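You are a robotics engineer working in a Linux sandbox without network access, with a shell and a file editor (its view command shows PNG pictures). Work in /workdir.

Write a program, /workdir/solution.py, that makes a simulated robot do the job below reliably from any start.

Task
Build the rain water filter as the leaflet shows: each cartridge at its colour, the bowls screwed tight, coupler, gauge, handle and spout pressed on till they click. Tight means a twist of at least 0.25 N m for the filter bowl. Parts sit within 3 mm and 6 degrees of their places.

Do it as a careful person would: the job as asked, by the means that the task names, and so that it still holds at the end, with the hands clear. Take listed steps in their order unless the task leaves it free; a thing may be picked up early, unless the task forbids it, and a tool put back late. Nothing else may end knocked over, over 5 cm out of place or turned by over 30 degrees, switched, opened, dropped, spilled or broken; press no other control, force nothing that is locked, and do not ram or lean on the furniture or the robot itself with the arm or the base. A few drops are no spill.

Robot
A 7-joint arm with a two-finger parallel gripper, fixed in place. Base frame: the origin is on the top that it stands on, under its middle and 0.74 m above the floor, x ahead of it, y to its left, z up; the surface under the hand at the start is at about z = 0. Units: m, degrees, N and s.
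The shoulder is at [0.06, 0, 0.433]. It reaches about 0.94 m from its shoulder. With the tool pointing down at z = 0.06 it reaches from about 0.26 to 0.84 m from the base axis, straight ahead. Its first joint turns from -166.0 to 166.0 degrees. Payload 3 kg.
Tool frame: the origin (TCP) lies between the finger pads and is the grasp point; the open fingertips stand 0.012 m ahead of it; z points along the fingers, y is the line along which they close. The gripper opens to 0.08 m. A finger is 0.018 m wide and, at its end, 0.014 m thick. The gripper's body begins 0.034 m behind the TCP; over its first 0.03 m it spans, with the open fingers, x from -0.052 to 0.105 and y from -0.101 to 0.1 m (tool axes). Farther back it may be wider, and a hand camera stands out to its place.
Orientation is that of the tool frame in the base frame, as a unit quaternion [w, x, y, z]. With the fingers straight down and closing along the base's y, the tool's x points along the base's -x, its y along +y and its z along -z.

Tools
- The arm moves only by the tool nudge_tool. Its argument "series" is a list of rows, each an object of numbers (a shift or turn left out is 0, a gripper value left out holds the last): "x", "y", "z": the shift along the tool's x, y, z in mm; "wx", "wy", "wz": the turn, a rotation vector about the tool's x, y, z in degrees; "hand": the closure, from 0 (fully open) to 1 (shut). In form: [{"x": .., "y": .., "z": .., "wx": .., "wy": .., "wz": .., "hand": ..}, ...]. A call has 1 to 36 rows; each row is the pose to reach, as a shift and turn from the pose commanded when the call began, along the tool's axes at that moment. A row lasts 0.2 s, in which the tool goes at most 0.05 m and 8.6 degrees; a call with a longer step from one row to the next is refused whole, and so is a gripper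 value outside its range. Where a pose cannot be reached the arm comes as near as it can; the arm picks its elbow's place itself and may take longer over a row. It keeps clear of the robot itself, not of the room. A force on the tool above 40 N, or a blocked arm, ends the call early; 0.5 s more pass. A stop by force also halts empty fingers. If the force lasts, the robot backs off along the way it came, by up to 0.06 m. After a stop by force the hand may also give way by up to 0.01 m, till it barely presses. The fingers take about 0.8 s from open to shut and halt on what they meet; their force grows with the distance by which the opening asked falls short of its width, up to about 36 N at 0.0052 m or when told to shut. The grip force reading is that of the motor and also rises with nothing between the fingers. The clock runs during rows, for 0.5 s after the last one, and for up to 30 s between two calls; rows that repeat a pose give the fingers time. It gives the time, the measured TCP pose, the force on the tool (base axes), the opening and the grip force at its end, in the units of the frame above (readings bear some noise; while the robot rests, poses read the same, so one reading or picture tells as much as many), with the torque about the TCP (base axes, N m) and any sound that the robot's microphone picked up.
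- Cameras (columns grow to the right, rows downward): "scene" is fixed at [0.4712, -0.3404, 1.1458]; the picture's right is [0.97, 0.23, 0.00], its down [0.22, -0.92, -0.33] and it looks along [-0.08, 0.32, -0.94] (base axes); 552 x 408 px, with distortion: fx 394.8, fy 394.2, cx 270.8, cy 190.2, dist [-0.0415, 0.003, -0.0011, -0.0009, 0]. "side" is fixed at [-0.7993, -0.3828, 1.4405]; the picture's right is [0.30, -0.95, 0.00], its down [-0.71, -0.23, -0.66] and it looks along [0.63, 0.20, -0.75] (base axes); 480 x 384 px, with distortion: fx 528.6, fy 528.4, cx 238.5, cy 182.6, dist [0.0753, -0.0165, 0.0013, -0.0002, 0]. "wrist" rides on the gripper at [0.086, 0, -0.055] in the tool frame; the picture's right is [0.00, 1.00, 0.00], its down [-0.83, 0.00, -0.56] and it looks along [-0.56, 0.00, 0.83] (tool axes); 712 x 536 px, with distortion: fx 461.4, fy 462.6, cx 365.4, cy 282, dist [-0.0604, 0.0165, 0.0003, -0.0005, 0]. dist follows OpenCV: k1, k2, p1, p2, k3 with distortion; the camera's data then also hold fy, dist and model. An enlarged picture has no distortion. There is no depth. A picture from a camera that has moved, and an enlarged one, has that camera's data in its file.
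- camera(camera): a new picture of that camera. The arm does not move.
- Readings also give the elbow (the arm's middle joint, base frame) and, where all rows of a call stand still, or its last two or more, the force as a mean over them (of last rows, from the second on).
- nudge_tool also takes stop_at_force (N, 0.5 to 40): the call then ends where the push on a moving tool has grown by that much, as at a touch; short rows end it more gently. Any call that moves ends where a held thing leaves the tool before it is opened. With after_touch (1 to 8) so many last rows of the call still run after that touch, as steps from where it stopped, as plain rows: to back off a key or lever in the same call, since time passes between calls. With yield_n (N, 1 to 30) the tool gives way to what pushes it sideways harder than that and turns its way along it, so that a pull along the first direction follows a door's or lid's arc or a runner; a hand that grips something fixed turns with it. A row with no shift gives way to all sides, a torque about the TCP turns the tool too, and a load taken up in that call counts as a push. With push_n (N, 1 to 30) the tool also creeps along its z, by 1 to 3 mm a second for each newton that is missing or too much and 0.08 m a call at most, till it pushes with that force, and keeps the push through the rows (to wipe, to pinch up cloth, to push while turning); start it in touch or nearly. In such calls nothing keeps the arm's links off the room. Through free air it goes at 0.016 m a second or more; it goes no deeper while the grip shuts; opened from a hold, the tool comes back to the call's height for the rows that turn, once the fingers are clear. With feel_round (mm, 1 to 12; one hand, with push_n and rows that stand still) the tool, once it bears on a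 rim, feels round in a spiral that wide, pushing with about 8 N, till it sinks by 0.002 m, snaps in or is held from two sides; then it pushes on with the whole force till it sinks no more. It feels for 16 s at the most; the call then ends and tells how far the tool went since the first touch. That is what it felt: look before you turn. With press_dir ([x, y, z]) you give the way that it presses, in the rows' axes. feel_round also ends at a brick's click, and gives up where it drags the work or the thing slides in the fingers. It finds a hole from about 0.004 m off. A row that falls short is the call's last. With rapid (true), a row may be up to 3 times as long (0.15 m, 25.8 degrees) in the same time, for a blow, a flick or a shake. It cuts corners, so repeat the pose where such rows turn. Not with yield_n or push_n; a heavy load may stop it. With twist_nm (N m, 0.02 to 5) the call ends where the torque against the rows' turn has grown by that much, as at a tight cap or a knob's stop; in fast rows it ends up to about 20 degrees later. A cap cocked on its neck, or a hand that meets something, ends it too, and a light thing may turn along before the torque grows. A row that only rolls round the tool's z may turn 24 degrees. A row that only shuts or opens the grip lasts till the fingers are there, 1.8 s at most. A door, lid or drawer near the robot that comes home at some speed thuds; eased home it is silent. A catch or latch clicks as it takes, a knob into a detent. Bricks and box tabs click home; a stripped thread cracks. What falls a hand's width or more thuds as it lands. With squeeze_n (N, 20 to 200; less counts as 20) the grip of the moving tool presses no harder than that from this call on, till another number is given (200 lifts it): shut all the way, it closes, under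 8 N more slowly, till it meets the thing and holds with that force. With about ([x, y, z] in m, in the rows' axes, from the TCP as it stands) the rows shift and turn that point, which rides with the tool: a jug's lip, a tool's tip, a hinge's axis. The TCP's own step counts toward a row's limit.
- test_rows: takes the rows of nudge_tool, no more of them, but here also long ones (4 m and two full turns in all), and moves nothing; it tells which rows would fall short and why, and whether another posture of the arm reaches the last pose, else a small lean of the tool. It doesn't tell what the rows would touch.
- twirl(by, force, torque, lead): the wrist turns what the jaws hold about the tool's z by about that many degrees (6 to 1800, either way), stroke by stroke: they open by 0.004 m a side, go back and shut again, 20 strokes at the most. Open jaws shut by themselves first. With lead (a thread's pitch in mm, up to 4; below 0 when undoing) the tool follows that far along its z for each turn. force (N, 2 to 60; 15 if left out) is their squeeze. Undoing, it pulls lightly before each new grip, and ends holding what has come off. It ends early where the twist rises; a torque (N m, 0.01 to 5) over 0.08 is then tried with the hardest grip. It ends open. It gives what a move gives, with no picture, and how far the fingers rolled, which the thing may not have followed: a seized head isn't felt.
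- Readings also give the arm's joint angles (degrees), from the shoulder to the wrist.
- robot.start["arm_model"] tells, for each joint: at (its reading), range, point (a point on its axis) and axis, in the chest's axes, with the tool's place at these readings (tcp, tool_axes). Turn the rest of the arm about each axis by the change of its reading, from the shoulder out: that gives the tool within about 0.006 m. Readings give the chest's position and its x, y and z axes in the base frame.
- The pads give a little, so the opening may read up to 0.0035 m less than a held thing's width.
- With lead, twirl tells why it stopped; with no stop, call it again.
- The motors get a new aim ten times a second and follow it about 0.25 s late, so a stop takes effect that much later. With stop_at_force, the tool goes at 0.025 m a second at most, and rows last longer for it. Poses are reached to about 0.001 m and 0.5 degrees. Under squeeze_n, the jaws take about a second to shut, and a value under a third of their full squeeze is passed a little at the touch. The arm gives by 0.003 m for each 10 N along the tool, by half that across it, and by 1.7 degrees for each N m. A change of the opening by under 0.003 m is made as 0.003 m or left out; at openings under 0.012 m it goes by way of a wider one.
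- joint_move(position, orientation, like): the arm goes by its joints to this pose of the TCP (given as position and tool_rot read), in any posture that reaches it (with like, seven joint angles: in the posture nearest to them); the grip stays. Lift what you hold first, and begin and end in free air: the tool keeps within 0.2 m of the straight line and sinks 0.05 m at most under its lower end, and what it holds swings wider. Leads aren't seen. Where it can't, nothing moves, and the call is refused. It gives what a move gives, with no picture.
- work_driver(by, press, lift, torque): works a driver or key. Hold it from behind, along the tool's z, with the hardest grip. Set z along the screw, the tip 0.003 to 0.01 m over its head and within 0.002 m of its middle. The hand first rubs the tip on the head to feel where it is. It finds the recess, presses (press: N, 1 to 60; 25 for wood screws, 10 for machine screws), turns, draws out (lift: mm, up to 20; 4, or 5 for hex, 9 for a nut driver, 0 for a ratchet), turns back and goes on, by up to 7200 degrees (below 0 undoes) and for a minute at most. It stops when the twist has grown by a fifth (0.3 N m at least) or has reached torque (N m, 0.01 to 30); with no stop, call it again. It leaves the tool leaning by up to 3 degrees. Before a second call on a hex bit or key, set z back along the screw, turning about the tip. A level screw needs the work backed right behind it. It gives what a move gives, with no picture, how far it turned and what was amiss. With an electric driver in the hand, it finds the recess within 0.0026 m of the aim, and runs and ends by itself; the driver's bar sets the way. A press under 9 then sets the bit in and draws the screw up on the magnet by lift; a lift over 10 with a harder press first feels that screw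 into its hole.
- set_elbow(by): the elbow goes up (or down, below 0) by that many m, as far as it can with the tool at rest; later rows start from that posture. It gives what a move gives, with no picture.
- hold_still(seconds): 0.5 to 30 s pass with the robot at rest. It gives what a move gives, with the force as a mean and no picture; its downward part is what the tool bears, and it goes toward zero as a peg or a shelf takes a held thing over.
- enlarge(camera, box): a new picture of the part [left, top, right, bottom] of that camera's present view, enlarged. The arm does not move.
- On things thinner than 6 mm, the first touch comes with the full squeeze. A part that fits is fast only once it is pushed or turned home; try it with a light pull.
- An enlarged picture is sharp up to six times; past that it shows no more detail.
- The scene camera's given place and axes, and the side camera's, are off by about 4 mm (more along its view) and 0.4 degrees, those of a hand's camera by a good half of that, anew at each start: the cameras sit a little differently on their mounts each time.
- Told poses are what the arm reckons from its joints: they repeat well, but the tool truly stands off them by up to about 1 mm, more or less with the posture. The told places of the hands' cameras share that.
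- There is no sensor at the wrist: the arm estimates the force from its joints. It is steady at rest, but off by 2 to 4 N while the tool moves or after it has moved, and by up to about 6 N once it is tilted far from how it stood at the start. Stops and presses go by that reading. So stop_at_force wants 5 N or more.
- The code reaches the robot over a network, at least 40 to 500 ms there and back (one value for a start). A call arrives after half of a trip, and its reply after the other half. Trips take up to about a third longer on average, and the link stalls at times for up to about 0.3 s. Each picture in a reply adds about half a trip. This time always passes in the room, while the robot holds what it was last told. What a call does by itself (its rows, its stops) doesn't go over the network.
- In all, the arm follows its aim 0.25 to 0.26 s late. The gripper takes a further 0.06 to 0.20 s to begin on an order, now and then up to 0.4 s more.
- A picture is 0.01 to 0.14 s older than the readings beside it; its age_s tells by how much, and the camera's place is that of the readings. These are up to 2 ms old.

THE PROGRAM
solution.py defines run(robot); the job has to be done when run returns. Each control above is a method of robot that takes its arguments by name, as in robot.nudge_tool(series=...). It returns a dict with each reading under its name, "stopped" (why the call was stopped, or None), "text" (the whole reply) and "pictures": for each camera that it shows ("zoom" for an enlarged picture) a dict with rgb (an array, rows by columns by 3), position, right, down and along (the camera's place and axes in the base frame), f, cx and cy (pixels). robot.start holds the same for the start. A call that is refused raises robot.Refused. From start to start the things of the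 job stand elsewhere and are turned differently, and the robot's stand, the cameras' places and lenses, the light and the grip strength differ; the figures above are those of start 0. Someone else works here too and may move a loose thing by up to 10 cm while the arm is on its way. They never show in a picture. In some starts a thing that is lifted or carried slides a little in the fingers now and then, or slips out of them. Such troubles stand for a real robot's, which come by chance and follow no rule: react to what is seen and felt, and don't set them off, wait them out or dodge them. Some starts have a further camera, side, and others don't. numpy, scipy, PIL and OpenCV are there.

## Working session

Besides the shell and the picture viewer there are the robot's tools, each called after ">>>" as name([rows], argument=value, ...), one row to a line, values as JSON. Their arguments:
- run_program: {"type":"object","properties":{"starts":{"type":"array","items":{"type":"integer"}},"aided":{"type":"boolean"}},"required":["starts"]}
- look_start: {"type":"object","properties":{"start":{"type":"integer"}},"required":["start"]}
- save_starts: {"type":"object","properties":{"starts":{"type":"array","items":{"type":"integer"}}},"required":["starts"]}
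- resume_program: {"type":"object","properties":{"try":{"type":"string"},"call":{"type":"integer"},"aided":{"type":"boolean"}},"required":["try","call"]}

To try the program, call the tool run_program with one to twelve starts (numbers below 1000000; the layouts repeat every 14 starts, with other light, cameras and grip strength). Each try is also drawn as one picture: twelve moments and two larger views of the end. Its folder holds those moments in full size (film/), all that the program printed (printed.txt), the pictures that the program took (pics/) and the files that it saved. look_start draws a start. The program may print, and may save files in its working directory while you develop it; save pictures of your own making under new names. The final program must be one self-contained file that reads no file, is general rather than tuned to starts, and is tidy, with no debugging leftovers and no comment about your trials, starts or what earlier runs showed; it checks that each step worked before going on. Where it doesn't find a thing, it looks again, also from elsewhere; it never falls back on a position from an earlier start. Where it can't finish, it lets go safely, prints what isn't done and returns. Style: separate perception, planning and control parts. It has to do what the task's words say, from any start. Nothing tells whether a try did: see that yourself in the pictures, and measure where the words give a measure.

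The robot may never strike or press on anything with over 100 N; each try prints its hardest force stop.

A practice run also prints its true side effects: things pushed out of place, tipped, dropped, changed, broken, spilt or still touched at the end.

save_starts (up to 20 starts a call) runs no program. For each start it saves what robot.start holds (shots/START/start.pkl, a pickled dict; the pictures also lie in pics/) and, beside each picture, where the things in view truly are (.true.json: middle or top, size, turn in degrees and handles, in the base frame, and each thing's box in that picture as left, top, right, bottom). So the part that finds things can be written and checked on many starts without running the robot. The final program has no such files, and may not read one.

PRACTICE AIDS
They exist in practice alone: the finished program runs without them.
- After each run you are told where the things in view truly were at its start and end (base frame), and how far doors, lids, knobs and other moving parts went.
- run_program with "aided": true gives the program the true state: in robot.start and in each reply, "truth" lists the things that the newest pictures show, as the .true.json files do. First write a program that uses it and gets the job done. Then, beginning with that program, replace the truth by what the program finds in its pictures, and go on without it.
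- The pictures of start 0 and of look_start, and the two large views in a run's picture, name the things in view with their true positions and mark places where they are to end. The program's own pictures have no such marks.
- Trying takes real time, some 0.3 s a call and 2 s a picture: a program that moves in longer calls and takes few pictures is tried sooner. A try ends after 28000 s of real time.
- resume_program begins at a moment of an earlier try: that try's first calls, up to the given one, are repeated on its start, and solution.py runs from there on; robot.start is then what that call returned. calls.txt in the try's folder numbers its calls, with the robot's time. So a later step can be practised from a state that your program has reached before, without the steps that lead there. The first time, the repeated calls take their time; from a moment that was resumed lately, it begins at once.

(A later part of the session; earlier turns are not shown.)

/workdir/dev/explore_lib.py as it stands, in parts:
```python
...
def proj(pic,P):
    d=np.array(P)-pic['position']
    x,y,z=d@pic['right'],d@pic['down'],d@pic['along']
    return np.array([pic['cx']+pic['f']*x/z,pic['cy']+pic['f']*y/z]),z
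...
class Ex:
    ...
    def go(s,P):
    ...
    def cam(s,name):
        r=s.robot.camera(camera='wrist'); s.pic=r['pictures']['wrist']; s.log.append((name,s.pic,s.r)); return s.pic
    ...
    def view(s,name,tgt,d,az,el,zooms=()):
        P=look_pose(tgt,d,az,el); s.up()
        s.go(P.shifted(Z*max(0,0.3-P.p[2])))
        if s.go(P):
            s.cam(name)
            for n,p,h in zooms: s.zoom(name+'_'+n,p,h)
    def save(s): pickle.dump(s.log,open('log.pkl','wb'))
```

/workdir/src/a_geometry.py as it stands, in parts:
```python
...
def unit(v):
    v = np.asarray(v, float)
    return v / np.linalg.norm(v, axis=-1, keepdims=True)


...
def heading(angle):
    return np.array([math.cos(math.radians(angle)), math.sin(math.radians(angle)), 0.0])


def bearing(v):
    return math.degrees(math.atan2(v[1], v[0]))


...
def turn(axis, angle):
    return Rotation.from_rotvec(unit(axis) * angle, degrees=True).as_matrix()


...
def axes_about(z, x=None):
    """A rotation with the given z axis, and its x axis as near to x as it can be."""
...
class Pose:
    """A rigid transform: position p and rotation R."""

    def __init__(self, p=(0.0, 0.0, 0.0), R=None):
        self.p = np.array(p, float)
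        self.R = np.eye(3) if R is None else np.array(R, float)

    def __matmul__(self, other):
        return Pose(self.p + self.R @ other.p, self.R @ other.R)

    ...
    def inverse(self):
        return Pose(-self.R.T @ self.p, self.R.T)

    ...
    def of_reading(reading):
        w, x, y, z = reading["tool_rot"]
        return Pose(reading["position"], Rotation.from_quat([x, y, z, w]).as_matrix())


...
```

```bash
cd /workdir && cat > src/b_solids.py <<'E'


# ======================================================================================
# Shapes: solids that know their distance field and the edges that a camera sees of them
# ======================================================================================

def line_points(a, b, spacing):
    """Points along a line, with its direction at each."""
    count = max(2, int(np.linalg.norm(b - a) / spacing))
    share = (np.arange(count)[:, None] + 0.5) / count
    return a + (b - a) * share, np.tile(unit(b - a), (count, 1))


class Lathe:
    """A solid of revolution about an upright axis; its outline is given as (r, z) in mm."""

    CELL = 0.00025

    def __init__(self, outline, at=(0, 0, 0), plain=()):
        self.outline = np.array(outline, float) / 1000
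        self.at = np.array(at, float) / 1000
        self.plain = plain  # corners of the outline that show no edge
        self.radius = self.outline[:, 0].max()
        self.bottom, self.top = self.outline[:, 1].min(), self.outline[:, 1].max()
        self.bounds = self.at + [[-self.radius, -self.radius, self.bottom],
                                 [self.radius, self.radius, self.top]]
        self._field = None

    def _distance_field(self):
        r, z = np.meshgrid(np.arange(0, self.radius + 2 * self.CELL, self.CELL),
                           np.arange(self.bottom - self.CELL, self.top + 2 * self.CELL, self.CELL))
        nearest, inside = np.full(r.shape, 1.0), np.zeros(r.shape, bool)
        for (r0, z0), (r1, z1) in zip(self.outline, np.roll(self.outline, -1, 0)):
            if r0 == r1 == 0:
                continue
            share = np.clip(((r - r0) * (r1 - r0) + (z - z0) * (z1 - z0))
                            / ((r1 - r0) ** 2 + (z1 - z0) ** 2), 0, 1)
            nearest = np.minimum(nearest, np.hypot(r - r0 - share * (r1 - r0), z - z0 - share * (z1 - z0)))
            if z0 != z1:
                inside ^= ((z0 > z) != (z1 > z)) & (r < r0 + (z - z0) * (r1 - r0) / (z1 - z0))
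        return np.where(inside, -nearest, nearest)

    def distance(self, points):
        if self._field is None:
            self._field = self._distance_field()
        local = points - self.at
        column = np.hypot(local[..., 0], local[..., 1]) / self.CELL
        row = (local[..., 2] - self.bottom) / self.CELL + 1
        near_column = np.minimum(column, self._field.shape[1] - 1)
        near_row = np.clip(row, 0, self._field.shape[0] - 1)
        field = self._field[(near_row + 0.5).astype(int), (near_column + 0.5).astype(int)]
        beyond = np.hypot(column - near_column, row - near_row) * self.CELL
        return np.where(beyond > 0, np.hypot(field, beyond), field)

    def edges(self, eye, spacing):
        eye = eye - self.at
        found = []
        for index, (r, z) in enumerate(self.outline):
            if r > 0 and index not in self.plain:
                angle = np.linspace(0, 2 * np.pi, max(12, int(2 * np.pi * r / spacing)), False)
                c, s = np.cos(angle), np.sin(angle)
                found.append((np.column_stack([r * c, r * s, 0 * c + z]), np.column_stack([-s, c, 0 * c])))
        for (r0, z0), (r1, z1) in zip(self.outline, self.outline[1:]):
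            if z1 - z0 < 0.0015 or min(r0, r1) == 0:
                continue
            cosine = (r0 + (r1 - r0) / (z1 - z0) * (eye[2] - z0)) / max(np.hypot(*eye[:2]), 1e-6)
            for side in (-1, 1) if abs(cosine) < 1 else ():
                out = heading(bearing(eye) + side * math.degrees(math.acos(cosine)))
                found.append(line_points(out * r0 + Z * z0, out * r1 + Z * z1, spacing))
        return [(points + self.at, tangents) for points, tangents in found]


class Block:
    """A box between two corners (mm), with edges rounded to the given radius."""

    def __init__(self, low, high, rounding=0.0):
        self.bounds = np.array([low, high], float) / 1000
        self.rounding = rounding / 1000
        self.centre = self.bounds.mean(0)
        self.half = (self.bounds[1] - self.bounds[0]) / 2 - self.rounding

    def distance(self, points):
        beyond = np.abs(points - self.centre) - self.half
        outside = np.maximum(beyond, 0)
        return np.sqrt((outside * outside).sum(-1)) + np.minimum(beyond.max(-1), 0) - self.rounding

    def edges(self, eye, spacing):
        found = []
        for along, signs in itertools.product(range(3), itertools.product((-1, 1), repeat=2)):
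            out = np.insert(np.array(signs, float), along, 0.0)
            way = np.eye(3)[along]
            middle = self.centre + out * self.half
            normal = unit(np.cross(way, eye - middle))
            normal *= np.sign(normal @ out)
            if (normal * out < 0).any():
                if self.rounding > 0:
                    continue
                normal = unit(out)
            middle = middle + normal * self.rounding
            found.append(line_points(middle - way * self.half, middle + way * self.half, spacing))
        return found


class Pipe:
    """A round pipe along a path of points (mm)."""

    def __init__(self, path, radius):
        self.path = np.array(path, float) / 1000
        self.radius = radius / 1000
        self.bounds = np.array([self.path.min(0) - self.radius, self.path.max(0) + self.radius])

    def distance(self, points):
        nearest = np.full(points.shape[:-1], 9.0)
        for a, b in zip(self.path, self.path[1:]):
            share = np.clip((points - a) @ (b - a) / ((b - a) @ (b - a)), 0, 1)
            nearest = np.minimum(nearest, np.linalg.norm(points - a - share[..., None] * (b - a), axis=-1))
        return nearest - self.radius

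    def edges(self, eye, spacing):
        found = []
        for a, b in zip(self.path, self.path[1:]):
            out = unit(np.cross(b - a, eye - a)) * self.radius
            found += [line_points(a + out, b + out, spacing), line_points(a - out, b - out, spacing)]
        return found


class Shape:
    """A rigid body: solids whose edges are looked for, and solids that are only in the way."""

    def __init__(self, *seen, unseen=()):
        self.seen, self.solids = list(seen), list(seen) + list(unseen)
        corners = np.concatenate([solid.bounds for solid in self.solids])
        self.bounds = np.array([corners.min(0), corners.max(0)])
        self.centre = self.bounds.mean(0)
        self.size = np.linalg.norm(self.bounds[1] - self.centre)

    def corners(self):
        return np.array(list(itertools.product(*self.bounds.T)))

    def distance(self, points):
        return np.min([solid.distance(points) for solid in self.solids], axis=0)

    def edges(self, eye, spacing):
        found = [edge for solid in self.seen for edge in solid.edges(eye, spacing)]
        return np.concatenate([e[0] for e in found]), np.concatenate([e[1] for e in found])

    def hides(self, points, eye, skin=-0.0003):
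        """Which of the points lie behind this body for the eye (all in the body's frame)."""
        hidden = np.zeros(len(points), bool)
        rays = eye - points
        rays[np.abs(rays) < 1e-9] = 1e-9
        for solid in self.solids:
            grown = solid.bounds + np.array([[-1], [1]]) * max(skin, 0)
            cuts = (grown[:, None] - points) / rays
            enter, leave = np.maximum(cuts.min(0).max(1), 0), np.minimum(cuts.max(0).min(1), 1)
            crossing = np.flatnonzero((enter < leave) & ~hidden)
            share = enter[crossing, None] + np.outer((leave - enter)[crossing], np.linspace(0, 1, 40) ** 1.5)
            samples = points[crossing, None] + share[..., None] * rays[crossing, None]
            hidden[crossing] = solid.distance(samples).min(1, initial=1.0) < skin
        return hidden
E
cat > dev/ortho.py <<'E'
def ortho(view,pose,ext,res,grid=10):
    """picture of the plane z=0 of pose; ext=(x0,x1,y0,y1) mm; x right, y up"""
    xs=np.arange(ext[0],ext[1],res); ys=np.arange(ext[3],ext[2],-res)
    gx,gy=np.meshgrid(xs,ys); P=pose(np.stack([gx,gy,0*gx],-1).reshape(-1,3)/1000)
    uv=view.project(P).reshape(gx.shape+(2,)).astype(np.float32)
    im=cv2.remap(view.rgb,uv[...,0],uv[...,1],cv2.INTER_LINEAR)[:,:,::-1].astype(np.uint8).copy()
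    ov=im.copy()
    for x in range(int(np.ceil(ext[0]/grid))*grid,int(ext[1]),grid):
        u=int(round((x-ext[0])/res)); cv2.line(ov,(u,0),(u,len(ys)),(0,255,255),1); cv2.putText(im,str(x),(u+1,len(ys)-3),0,0.35,(0,255,255),1); cv2.putText(ov,str(x),(u+1,len(ys)-3),0,0.35,(0,255,255),1)
    for y in range(int(np.ceil(ext[2]/grid))*grid,int(ext[3]),grid):
        v=int(round((ext[3]-y)/res)); cv2.line(ov,(0,v),(len(xs),v),(0,255,255),1); cv2.putText(im,str(y),(1,v-2),0,0.35,(0,255,255),1); cv2.putText(ov,str(y),(1,v-2),0,0.35,(0,255,255),1)
    return cv2.addWeighted(im,0.7,ov,0.3,0)
def side(view,xy,ext,res,grid=5):
    p=np.array([xy[0],xy[1],0.]); n=view.pose.p-p; n[2]=0; n=unit(n)
    return ortho(view,Pose(p,np.column_stack([np.cross(Z,n),Z,n])),ext,res,grid)
def mont(I,cols,out='/tmp/m.png'):
    rows=[I[i:i+cols] for i in range(0,len(I),cols)]
    H=[max(i.shape[0] for i in r) for r in rows]; W=max(sum(i.shape[1]+3 for i in r) for r in rows)
    M=np.zeros((sum(H)+3*len(H),W,3),np.uint8); y=0
    for r,h in zip(rows,H):
        x=0
        for i in r: M[y:y+i.shape[0],x:x+i.shape[1]]=i; x+=i.shape[1]+3
        y+=h+3
    cv2.imwrite(out,M)
def overlay(view,items,scale=1,flip=True,occ=()):
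    im=cv2.resize(view.rgb[:,:,::-1].astype(np.uint8),None,fx=scale,fy=scale,interpolation=cv2.INTER_CUBIC if scale>1 else cv2.INTER_AREA)
    for sh,pose in items:
        E=view.visible_edges(sh,pose,occ)
        if len(E[0])==0: continue
        for u in view.project(pose(E[0])):
            cv2.circle(im,(int(round(((u[0]+.5)*scale-.5)*16)),int(round(((u[1]+.5)*scale-.5)*16))),12,(0,255,0),-1,cv2.LINE_AA,4)
    return im[::-1,::-1].copy() if flip else im
E
cat > src/d_view.py <<'E'


# ======================================================================================
# Perception: pictures, and fitting shapes to their edges
# ======================================================================================

class View:
    """A picture with its camera. The mount corrects the camera's told place."""

    def __init__(self, picture, mount=None):
        self.rgb = np.asarray(picture["rgb"], np.float32)
        axes = np.column_stack([picture["right"], picture["down"], picture["along"]])
        self.told = Pose(picture["position"], Rotation.from_matrix(axes).as_matrix())
        self.pose = self.told if mount is None else self.told @ mount
        self.focal = np.array([picture["f"], picture.get("fy", picture["f"])])
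        self.middle = np.array([picture["cx"], picture["cy"]])
        self.dist = np.array(picture.get("dist", np.zeros(5)), float)
        self.size = np.array(self.rgb.shape[1::-1])
        self.screens = []  # (shape, pose) of what is known to stand in the view
        self._tone = None

    def pixels(self, local):
        """Pixels of points given in the camera's frame."""
        x, y = (local[..., :2] / np.maximum(local[..., 2:], 1e-3)).T
        k1, k2, p1, p2, k3 = self.dist
        r2 = np.minimum(x * x + y * y, 2.0)
        radial = 1 + r2 * (k1 + r2 * (k2 + r2 * k3))
        bent = np.array([x * radial + 2 * p1 * x * y + p2 * (r2 + 2 * x * x),
                         y * radial + 2 * p2 * x * y + p1 * (r2 + 2 * y * y)]).T
        return bent * self.focal + self.middle

    def project(self, points):
        return self.pixels(self.pose.inverse()(points))

    def contains(self, pixels, border=0.0):
        return ((pixels >= border) & (pixels <= self.size - 1 - border)).all(-1)

    def rays(self, pixels):
        matrix = np.array([[self.focal[0], 0, self.middle[0]], [0, self.focal[1], self.middle[1]], [0, 0, 1]])
        flat = cv2.undistortPoints(np.asarray(pixels, float).reshape(-1, 1, 2), matrix, self.dist)[:, 0]
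        return np.column_stack([flat, np.ones(len(flat))]) @ self.pose.R.T

    def at_height(self, pixels, z):
        """Where the rays of these pixels meet a level plane."""
        rays = self.rays(pixels)
        return self.pose.p + rays * ((z - self.pose.p[2]) / np.minimum(rays[:, 2:], -1e-3))

    def pixel_size(self, point):
        return np.linalg.norm(point - self.pose.p) / self.focal[0]

    def screened(self, points, screens=(), skin=0.001):
        hidden = np.zeros(len(points), bool)
        for shape, pose in [*self.screens, *screens]:
            back = pose.inverse()
            hidden |= shape.hides(back(points), back(self.pose.p), skin)
        return hidden

    def visible_edges(self, shape, pose, screens=(), spacing=None):
        """Edge points and their directions, in the shape's frame, that this view shows."""
        eye = pose.inverse()(self.pose.p)
        spacing = spacing or max(5 * self.pixel_size(pose(shape.centre)), min(shape.size / 40, 0.002))
        points, tangents = shape.edges(eye, spacing)
        keep = self.contains(self.project(pose(points)), 4)
        points, tangents = points[keep], tangents[keep]
        keep = ~(shape.hides(points, eye) | self.screened(pose(points), screens))
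        return points[keep], tangents[keep]

    def edge_profiles(self, pixels, normals, reach):
        """Edge strength across each edge point, for offsets from -reach to reach pixels."""
        if self._tone is None:
            self._tone = np.sqrt(cv2.GaussianBlur(self.rgb, (0, 0), 0.7) / 255 + 0.02)
        offsets = np.arange(-reach - 1, reach + 2)
        line = pixels[:, None] + offsets[:, None] * normals[:, None]
        tangents = normals[:, None, ::-1] * [1, -1]
        tone = sum(cv2.remap(self._tone, (line + side * tangents).astype(np.float32), None,
                             cv2.INTER_LINEAR, borderMode=cv2.BORDER_REPLICATE) for side in (-1.5, 0, 1.5)) / 3
        step = tone[:, 2:] - tone[:, :-2]
        grey = step.mean(-1, keepdims=True)
        return np.sqrt(grey[..., 0] ** 2 + 2 * ((step - grey) ** 2).sum(-1))
E
cat > dev/t3.py <<'E'
import pickle
for f in ['src/a_geometry.py','src/b_solids.py','src/d_view.py','dev/ortho.py']: exec(open(f).read())
L=pickle.load(open('runs/005_start4/log.pkl','rb')); V={n:View(p) for n,p,r in L}
def tri(obs):
    A=0;b=0
    for n,(u,v) in obs:
        w=V[n]; px=np.array([w.size[0]-1-u/0.66,w.size[1]-1-v/0.66]); d=unit(w.rays(px)[0]); P=np.eye(3)-np.outer(d,d); A=A+P; b=b+P@w.pose.p
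    return np.linalg.solve(A,b)
print(tri([('A_inlet',(81,273)),('B_inlet',(55,101))]), tri([('D_stem',(193,285)),('E_stem',(298,146))]))
M=Pose([0.383,0.053,0.04],turn(Z,45))
mont([ortho(V['A'],M,(20,260,-80,80),0.26,10),ortho(V['D'],M,(-260,-20,-80,80),0.26,10)],2)
E
python3 dev/t3.py
```

```text
[0.52782709 0.18351281 0.07088992] [ 0.2833535  -0.0641271   0.06466442]
```

View /tmp/m.png

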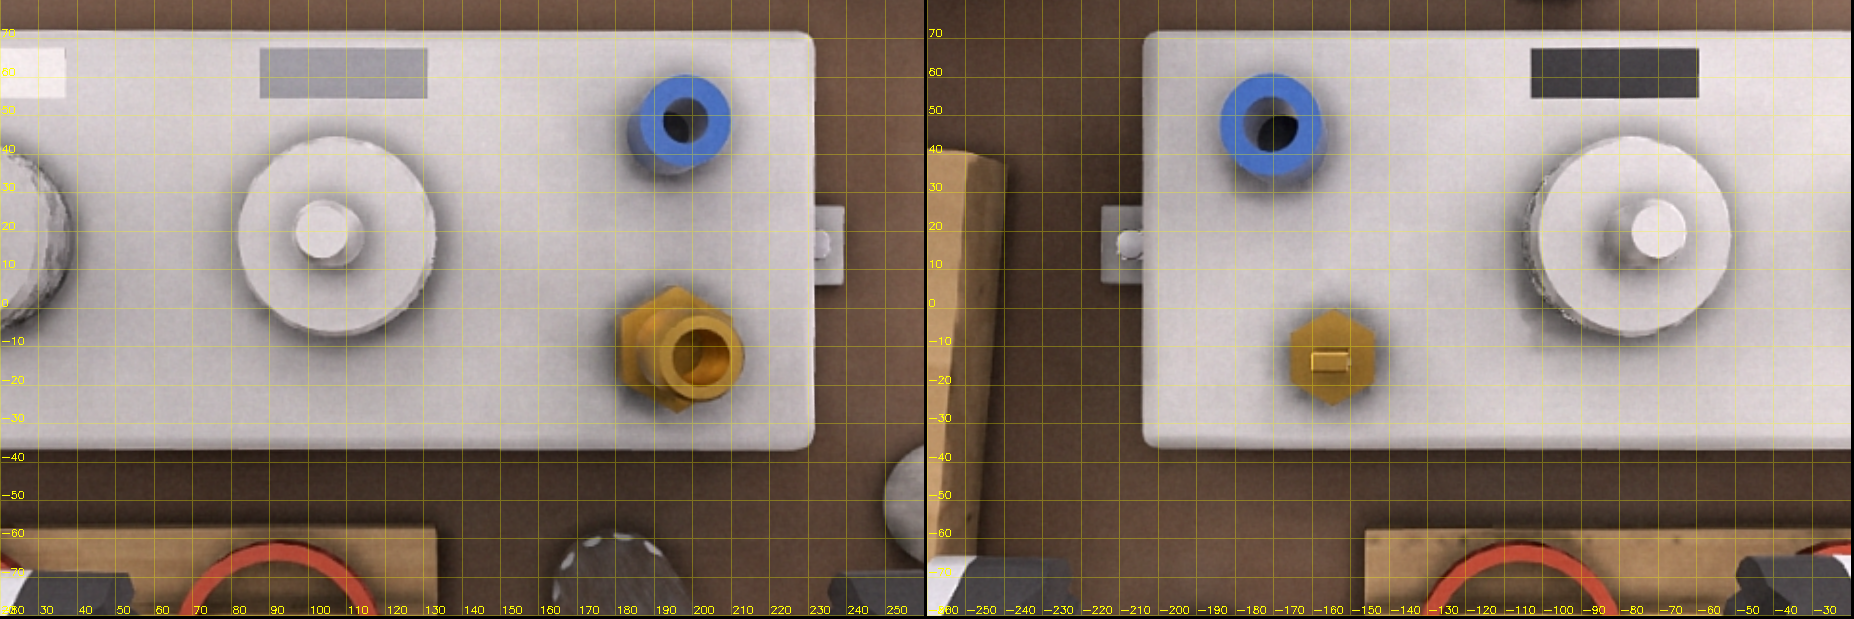

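```bash
cd /workdir && cat > dev/t3.py <<'E'
import pickle
for f in ['src/a_geometry.py','src/b_solids.py','src/d_view.py','dev/ortho.py']: exec(open(f).read())
L=pickle.load(open('runs/005_start4/log.pkl','rb')); V={n:View(p) for n,p,r in L}
M=Pose([0.383,0.053,0.0],turn(Z,45))@Pose([0.014,0.0175,0])
I=[side(V['B_inlet'],M([.18,-.03,0]),(-18,18,30,80),0.1),side(V['B'],M([.18,.028,0]),(-18,18,30,80),0.1),side(V['B_boss'],M([.095,0,0]),(-28,28,30,80),0.1),side(V['E_stem'],M([-.168,-.03,0]),(-15,15,30,80),0.1),side(V['E'],M([-.18,.028,0]),(-15,15,30,80),0.1),
 side(V['I_plug'],[.322,-.165],(-20,20,-5,35),0.1),side(V['I_strainer'],[.451,-.133],(-15,15,-5,35),0.1),side(V['I_seal'],[.378,-.09],(-33,33,0,40),0.1),side(V['G_gauge'],[.157,-.234],(-23,23,15,55),0.1)]
mont(I,5)
E
python3 dev/t3.py
```

```text
(no output)
```

View /tmp/m.png

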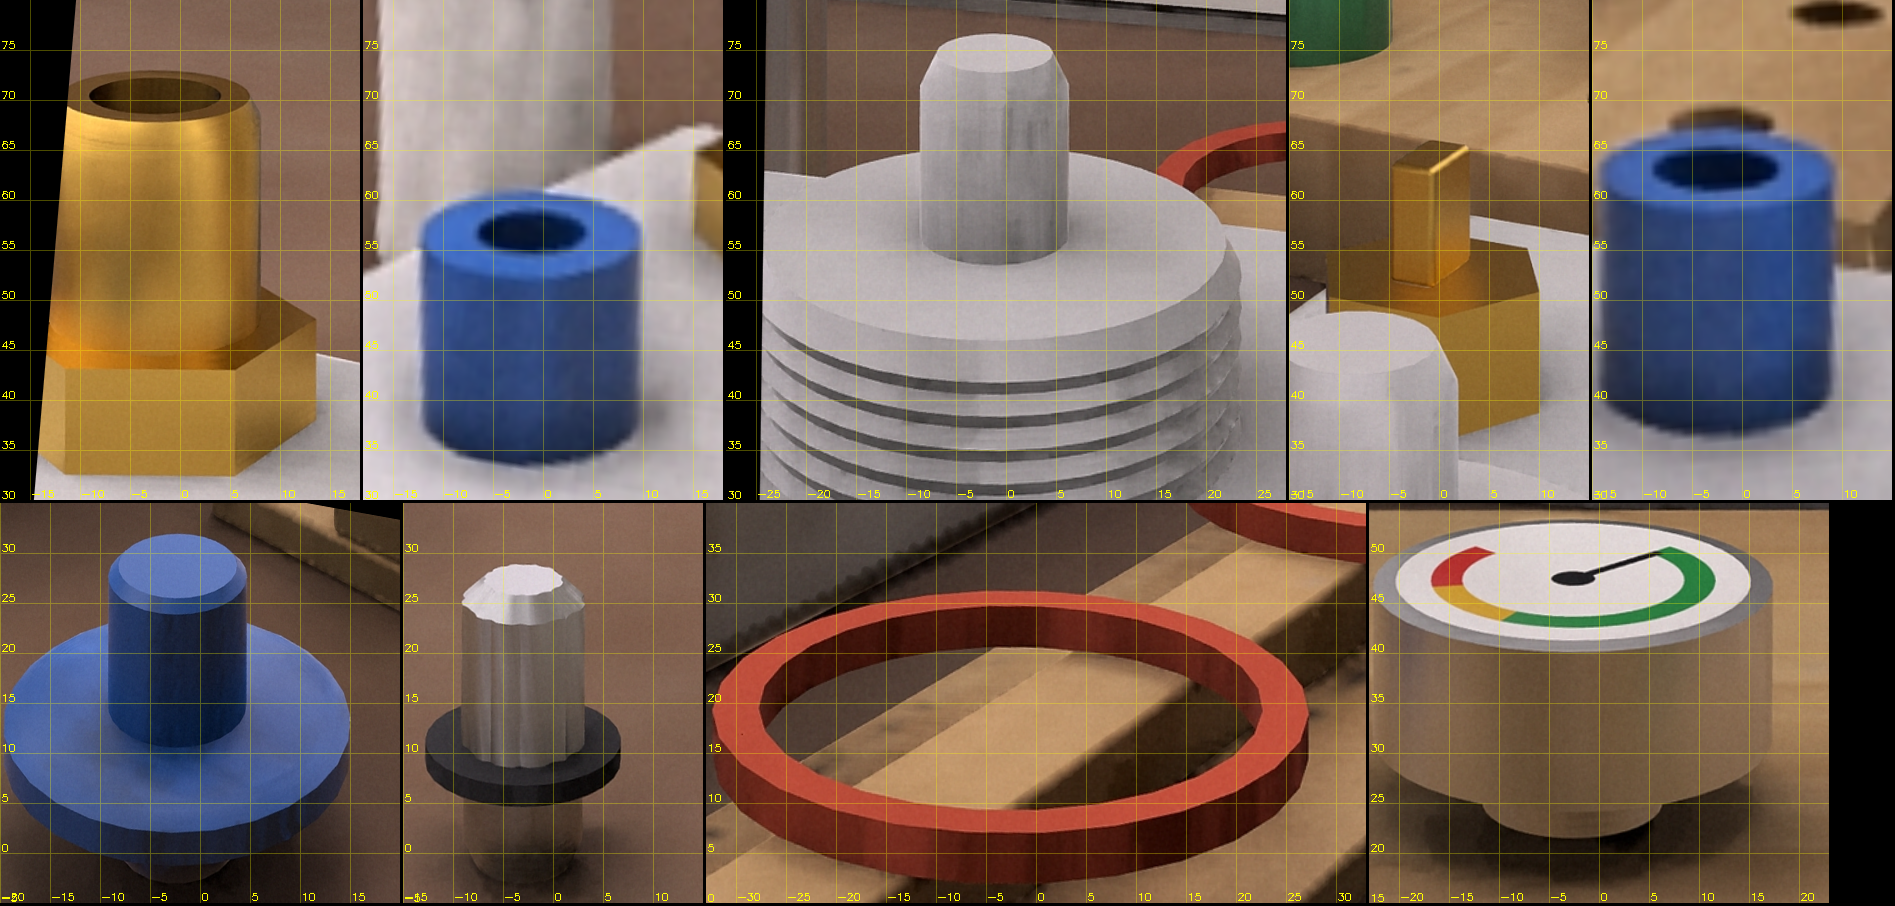

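```bash
cd /workdir && cat > dev/t3.py <<'E'
import pickle
for f in ['src/a_geometry.py','src/b_solids.py','src/d_view.py','dev/ortho.py']: exec(open(f).read())
L=pickle.load(open('runs/005_start4/log.pkl','rb')); V={n:View(p) for n,p,r in L}
def tri(obs):
    A=0;b=0
    for n,(u,v) in obs:
        w=V[n]; px=np.array([w.size[0]-1-u/0.66,w.size[1]-1-v/0.66]); d=unit(w.rays(px)[0]); P=np.eye(3)-np.outer(d,d); A=A+P; b=b+P@w.pose.p
    return np.linalg.solve(A,b)
sp=tri([('F',(259,133)),('G',(185,176)),('H_spout',(199,218))]); print(sp)
d=heading(-140)
I=[side(V['G_coupler'],[.245,-.241],(-22,22,15,105),0.15),side(V['K_bowl'],[.657,.328],(-36,36,-15,145),0.25,10),
 ortho(V['G_spout'],Pose([sp[0],sp[1],0],np.column_stack([d,Z,np.cross(d,Z)])),(-20,90,15,170),0.25,10),
 ortho(V['G_handle'],Pose([.11,-.274,0],np.column_stack([d,Z,np.cross(d,Z)])),(-28,28,15,65),0.15,5),
 ortho(V['F_handle'],Pose([.11,-.274,0.055],turn(Z,-140)),(-28,28,-15,15),0.15,5),
 ortho(V['F'],Pose([.157,-.234,0.025],turn(Z,-140)),(-100,110,-100,110),0.4,20),
 ortho(V['L'],Pose([0,0,0.1]),(-260,200,-200,220),0.8,20),ortho(V['A'],Pose([0.575,0.121,0.09]),(-25,25,-25,25),0.15,5)]
mont(I,5)
E
python3 dev/t3.py
```

```text
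[ 0.1483912  -0.32129132  0.04778823]
```

View /tmp/m.png

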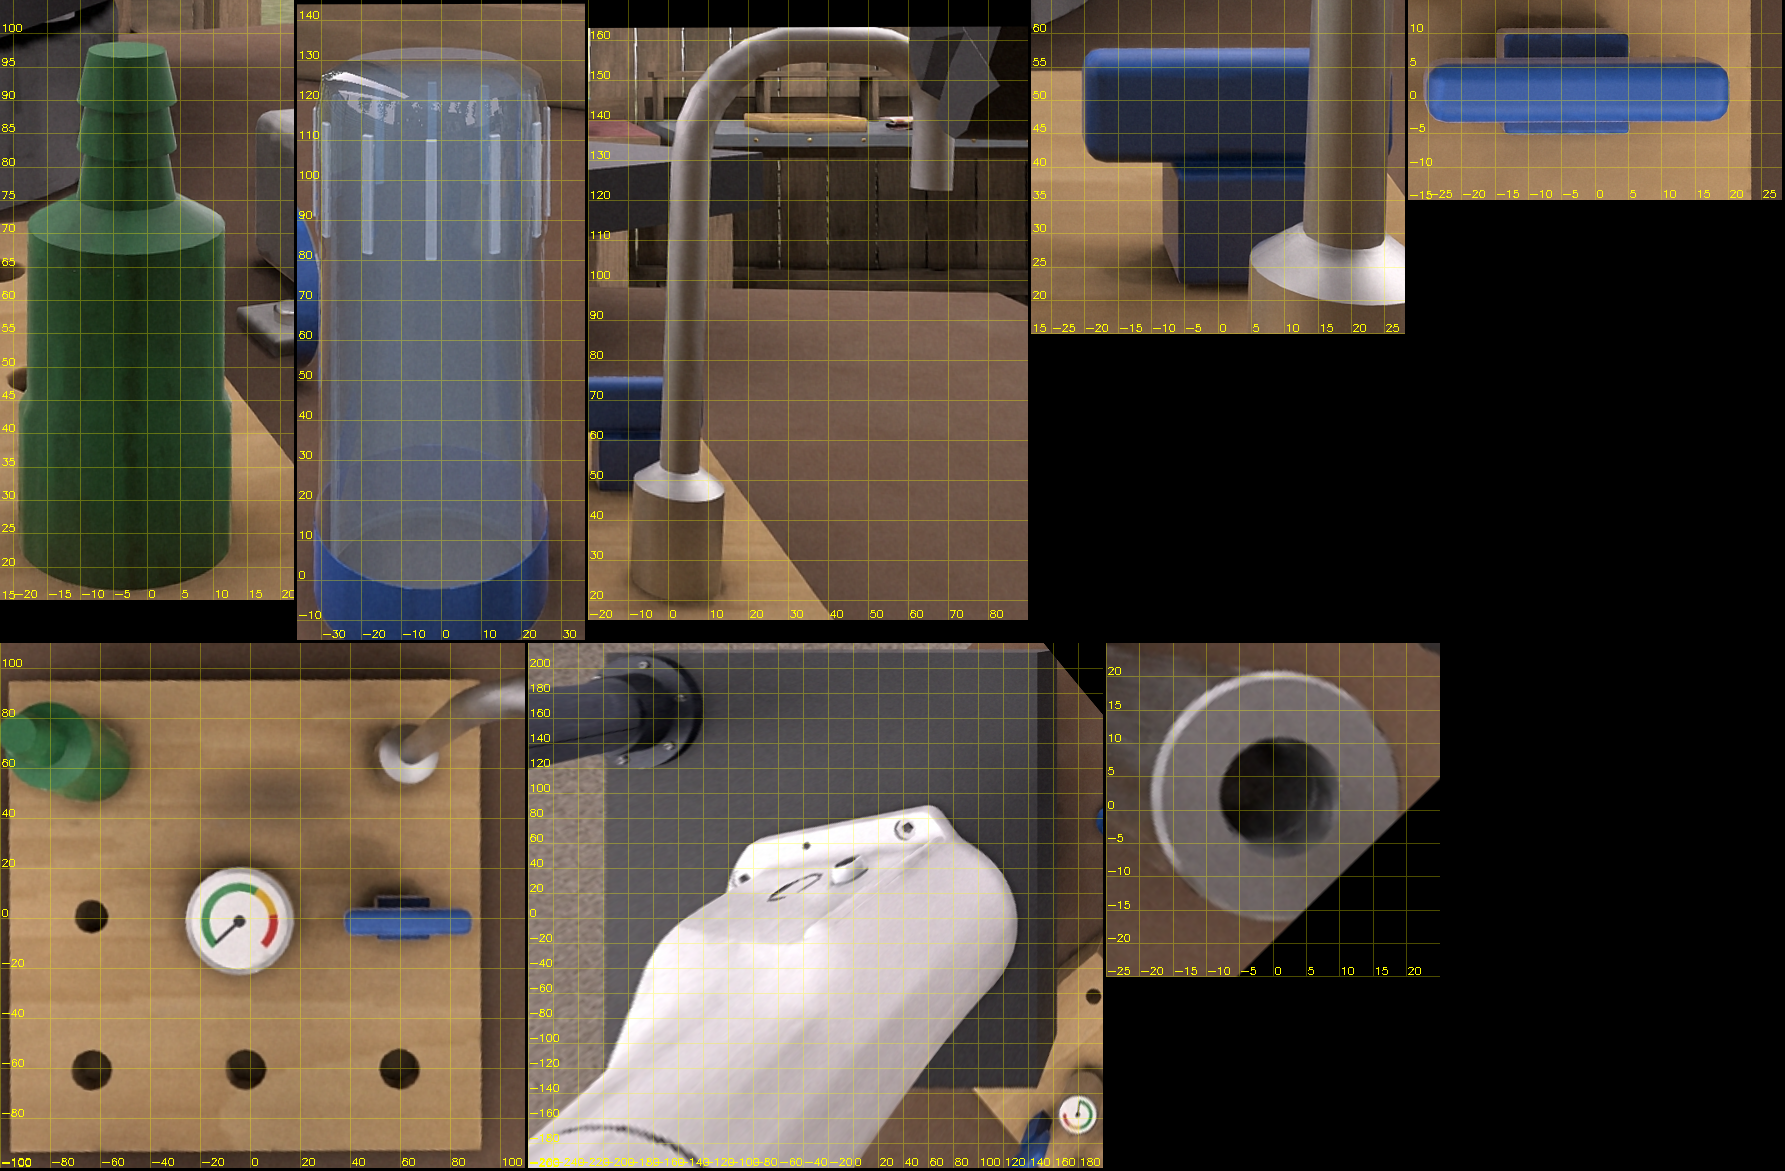

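```bash
cd /workdir && cat src/a_geometry.py dev/explore_lib.py > solution.py; cat >> solution.py <<'E'
def run(robot):
    e=Ex(robot)
    sc=robot.start['pictures']['scene']
    p=np.array([0.62,0.1,0.55]); los=unit(p-sc['position'])
    z=unit(np.array([1,0.5,0])-los*(los@[1,0.5,0]))
    def shot(name,half=0.15):
        for i in range(3):
            r=robot.hold_still(seconds=0.5); print(name,r['time_s'],r['position'],r['tool_rot'],r['ft_force'],r['joint angles'])
        e.r=r
        T=Pose.of_reading(r); c,d=proj(sc,T([0.02,0,-0.07])); h=half*sc['f']/d; w=h*552/408
        e.log.append((name,robot.enlarge(camera='scene',box=[c[0]-w,c[1]-h,c[0]+w,c[1]+h])['pictures']['zoom'],r))
        c,d=proj(sc,T([0.0,0,-0.02])); h=0.06*sc['f']/d; w=h*552/408
        e.log.append((name+'z',robot.enlarge(camera='scene',box=[c[0]-w,c[1]-h,c[0]+w,c[1]+h])['pictures']['zoom'],r))
    e.go(Pose(p,axes_about(z,los))); print(e.r['time_s'],e.r['position'],e.r['tool_rot'],e.r['joint angles']); shot('yz')
    e.go(Pose(p,axes_about(z,np.cross(z,los)))); print(e.r['time_s'],e.r['position'],e.r['tool_rot'],e.r['joint angles']); shot('xz')
    e.go(Pose([0.45,0.1,0.6],axes_about(-unit(np.array([0.45,0.1,0.6])-sc['position']),-X))); print(e.r['time_s'],e.r['position'],e.r['tool_rot'],e.r['joint angles']); shot('xy')
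    e.go(Pose([0.4,0.1,0.3],np.diag([-1,1,-1])))
    for h in (0,0.5,0.8,1.0):
        e.r=robot.nudge_tool(series=[{'hand':h}]); print(h,e.r['time_s'],e.r['finger_gap'],e.r['grip_force']); e.cam('f%g'%h)
    e.save()
E
```

```text
(no output)
```

>>> run_program(starts=[4])

```text
start 4: the program ran to its end; ended at 29 s after 27 calls; force stops 0; side effects: none; picture: runs/006_start4/film.png
truly, at the start (base frame, m): bowl seal middle [0.512, 0.045, 0.018], turned -135.0 degrees; mesh cartridge middle [0.575, 0.121, 0.045], turned -112.0 degrees; cartridge plug middle [0.322, -0.165, 0.014], turned 64.0 degrees; bowl seal middle [0.445, -0.023, 0.018], turned -135.0 degrees; sediment cartridge middle [0.628, 0.212, 0.045], turned -161.0 degrees; cartridge plug middle [0.239, 0.068, 0.014], turned -138.0 degrees; bowl seal middle [0.378, -0.09, 0.018], turned -135.0 degrees; carbon cartridge middle [0.479, 0.328, 0.045], turned 58.0 degrees; cartridge plug middle [0.181, 0.027, 0.014], turned 85.0 degrees; inlet strainer middle [0.451, -0.133, 0.014], turned 86.0 degrees; filter bowl middle [0.586, 0.452, 0.029], turned -118.0 degrees; filter bowl middle [0.657, 0.328, 0.065], turned -110.0 degrees; filter bowl middle [0.771, 0.4, 0.029], turned 101.0 degrees; hose coupler middle [0.245, -0.241, 0.062], turned -140.0 degrees; pressure gauge middle [0.157, -0.234, 0.028], turned -140.0 degrees; tap handle middle [0.11, -0.274, 0.041], turned -140.0 degrees
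truly, at the end (base frame, m): bowl seal middle [0.512, 0.045, 0.018], turned -135.0 degrees; mesh cartridge middle [0.575, 0.121, 0.045], turned -112.0 degrees; cartridge plug middle [0.322, -0.165, 0.014], turned 64.0 degrees; bowl seal middle [0.445, -0.023, 0.018], turned -135.0 degrees; sediment cartridge middle [0.628, 0.212, 0.045], turned -161.0 degrees; cartridge plug middle [0.239, 0.068, 0.014], turned -138.0 degrees; bowl seal middle [0.378, -0.09, 0.018], turned -135.0 degrees; carbon cartridge middle [0.479, 0.328, 0.045], turned 58.0 degrees; cartridge plug middle [0.181, 0.027, 0.014], turned 85.0 degrees; inlet strainer middle [0.451, -0.133, 0.014], turned 86.0 degrees; filter bowl middle [0.586, 0.452, 0.029], turned -118.0 degrees; filter bowl middle [0.657, 0.328, 0.065], turned -110.0 degrees; filter bowl middle [0.771, 0.4, 0.029], turned 101.0 degrees; hose coupler middle [0.245, -0.241, 0.062], turned -140.0 degrees; pressure gauge middle [0.157, -0.234, 0.028], turned -140.0 degrees; tap handle middle [0.11, -0.274, 0.041], turned -140.0 degrees
5.0 [0.6203, 0.1002, 0.5501] [0.755, -0.006, 0.594, 0.277] [20.0, -14.5, -13.4, 144.8, 163.5, 58.6, -150.7]
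yz 6.2 [0.6202, 0.1004, 0.5501] [0.755, -0.006, 0.593, 0.278] [1.4, 2.4, 6.4] [20.0, -14.5, -13.4, 144.8, 163.5, 58.6, -150.7]
yz 7.2 [0.6202, 0.1004, 0.5501] [0.755, -0.006, 0.593, 0.278] [1.4, 2.4, 6.3] [20.0, -14.5, -13.4, 144.8, 163.5, 58.6, -150.7]
yz 8.3 [0.6202, 0.1004, 0.5501] [0.755, -0.006, 0.593, 0.278] [1.4, 2.4, 6.5] [20.0, -14.5, -13.4, 144.8, 163.5, 58.6, -150.7]
11.6 [0.6203, 0.1, 0.5503] [0.339, 0.416, 0.424, 0.73] [20.9, -14.6, -14.2, 144.7, 163.6, 58.4, -61.1]
xz 12.7 [0.6203, 0.1, 0.5502] [0.339, 0.416, 0.424, 0.729] [1.3, 0.5, 5.9] [20.9, -14.6, -14.2, 144.8, 163.6, 58.4, -61.2]
xz 13.8 [0.6203, 0.1001, 0.5502] [0.339, 0.416, 0.424, 0.729] [1.5, 0.5, 5.7] [20.9, -14.6, -14.2, 144.8, 163.6, 58.4, -61.2]
xz 14.9 [0.6203, 0.1, 0.5502] [0.339, 0.416, 0.424, 0.729] [1.5, 0.6, 5.8] [20.9, -14.6, -14.2, 144.8, 163.6, 58.4, -61.2]
refused it found no way there; nothing moved
14.9 [0.6203, 0.1, 0.5502] [0.339, 0.416, 0.424, 0.729] [20.9, -14.6, -14.2, 144.8, 163.6, 58.4, -61.2]
xy 16.5 [0.6203, 0.1001, 0.5502] [0.339, 0.416, 0.424, 0.729] [1.3, 0.6, 5.8] [20.9, -14.6, -14.2, 144.8, 163.6, 58.4, -61.2]
xy 17.6 [0.6203, 0.1001, 0.5502] [0.339, 0.416, 0.424, 0.729] [1.3, 0.6, 5.9] [20.9, -14.6, -14.2, 144.8, 163.6, 58.4, -61.2]
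xy 18.7 [0.6203, 0.1, 0.5503] [0.339, 0.416, 0.424, 0.729] [1.3, 0.6, 5.8] [20.9, -14.6, -14.2, 144.8, 163.6, 58.4, -61.2]
0 24.5 0.0801 0.1
0.5 25.8 0.04 0.1
0.8 27.2 0.0161 0.1
1.0 28.4 0.0 27.0
```

```bash
cd /workdir && cat > dev/t3.py <<'E'
import pickle
for f in ['src/a_geometry.py','src/b_solids.py','src/d_view.py','dev/ortho.py']: exec(open(f).read())
L=pickle.load(open('runs/006_start4/log.pkl','rb')); V={n:View(p) for n,p,r in L}; T={n:Pose.of_reading(r) for n,p,r in L}
yz=Pose(R=np.column_stack([Y,Z,X])); xz=Pose(R=np.column_stack([X,Z,-Y]))
I=[ortho(V['yz'],T['yz']@yz,(-130,130,-230,30),0.5,20),ortho(V['xz'],T['xz']@xz,(-110,150,-230,30),0.5,20),ortho(V['yzz'],T['yz']@yz,(-80,80,-50,25),0.2,10),
   ortho(V['xzz'],T['xz']@xz@Pose([0,0,0.05]),(-50,50,-50,25),0.2,10),cv2.resize(V['f0.5'].rgb[::-1,::-1,::-1].astype(np.uint8)[:250],None,fx=1,fy=1),V['f1'].rgb[::-1,::-1,::-1].astype(np.uint8)[:250,150:550].copy()]
mont(I,3)
print(T['xz'].inverse()(V['xz'].pose.p),T['yz'].inverse()(V['yz'].pose.p))
E
python3 dev/t3.py
```

```text
[-0.00126542  0.68054955 -0.00152523] [-6.80792555e-01  4.68999213e-04 -8.10690154e-04]
```

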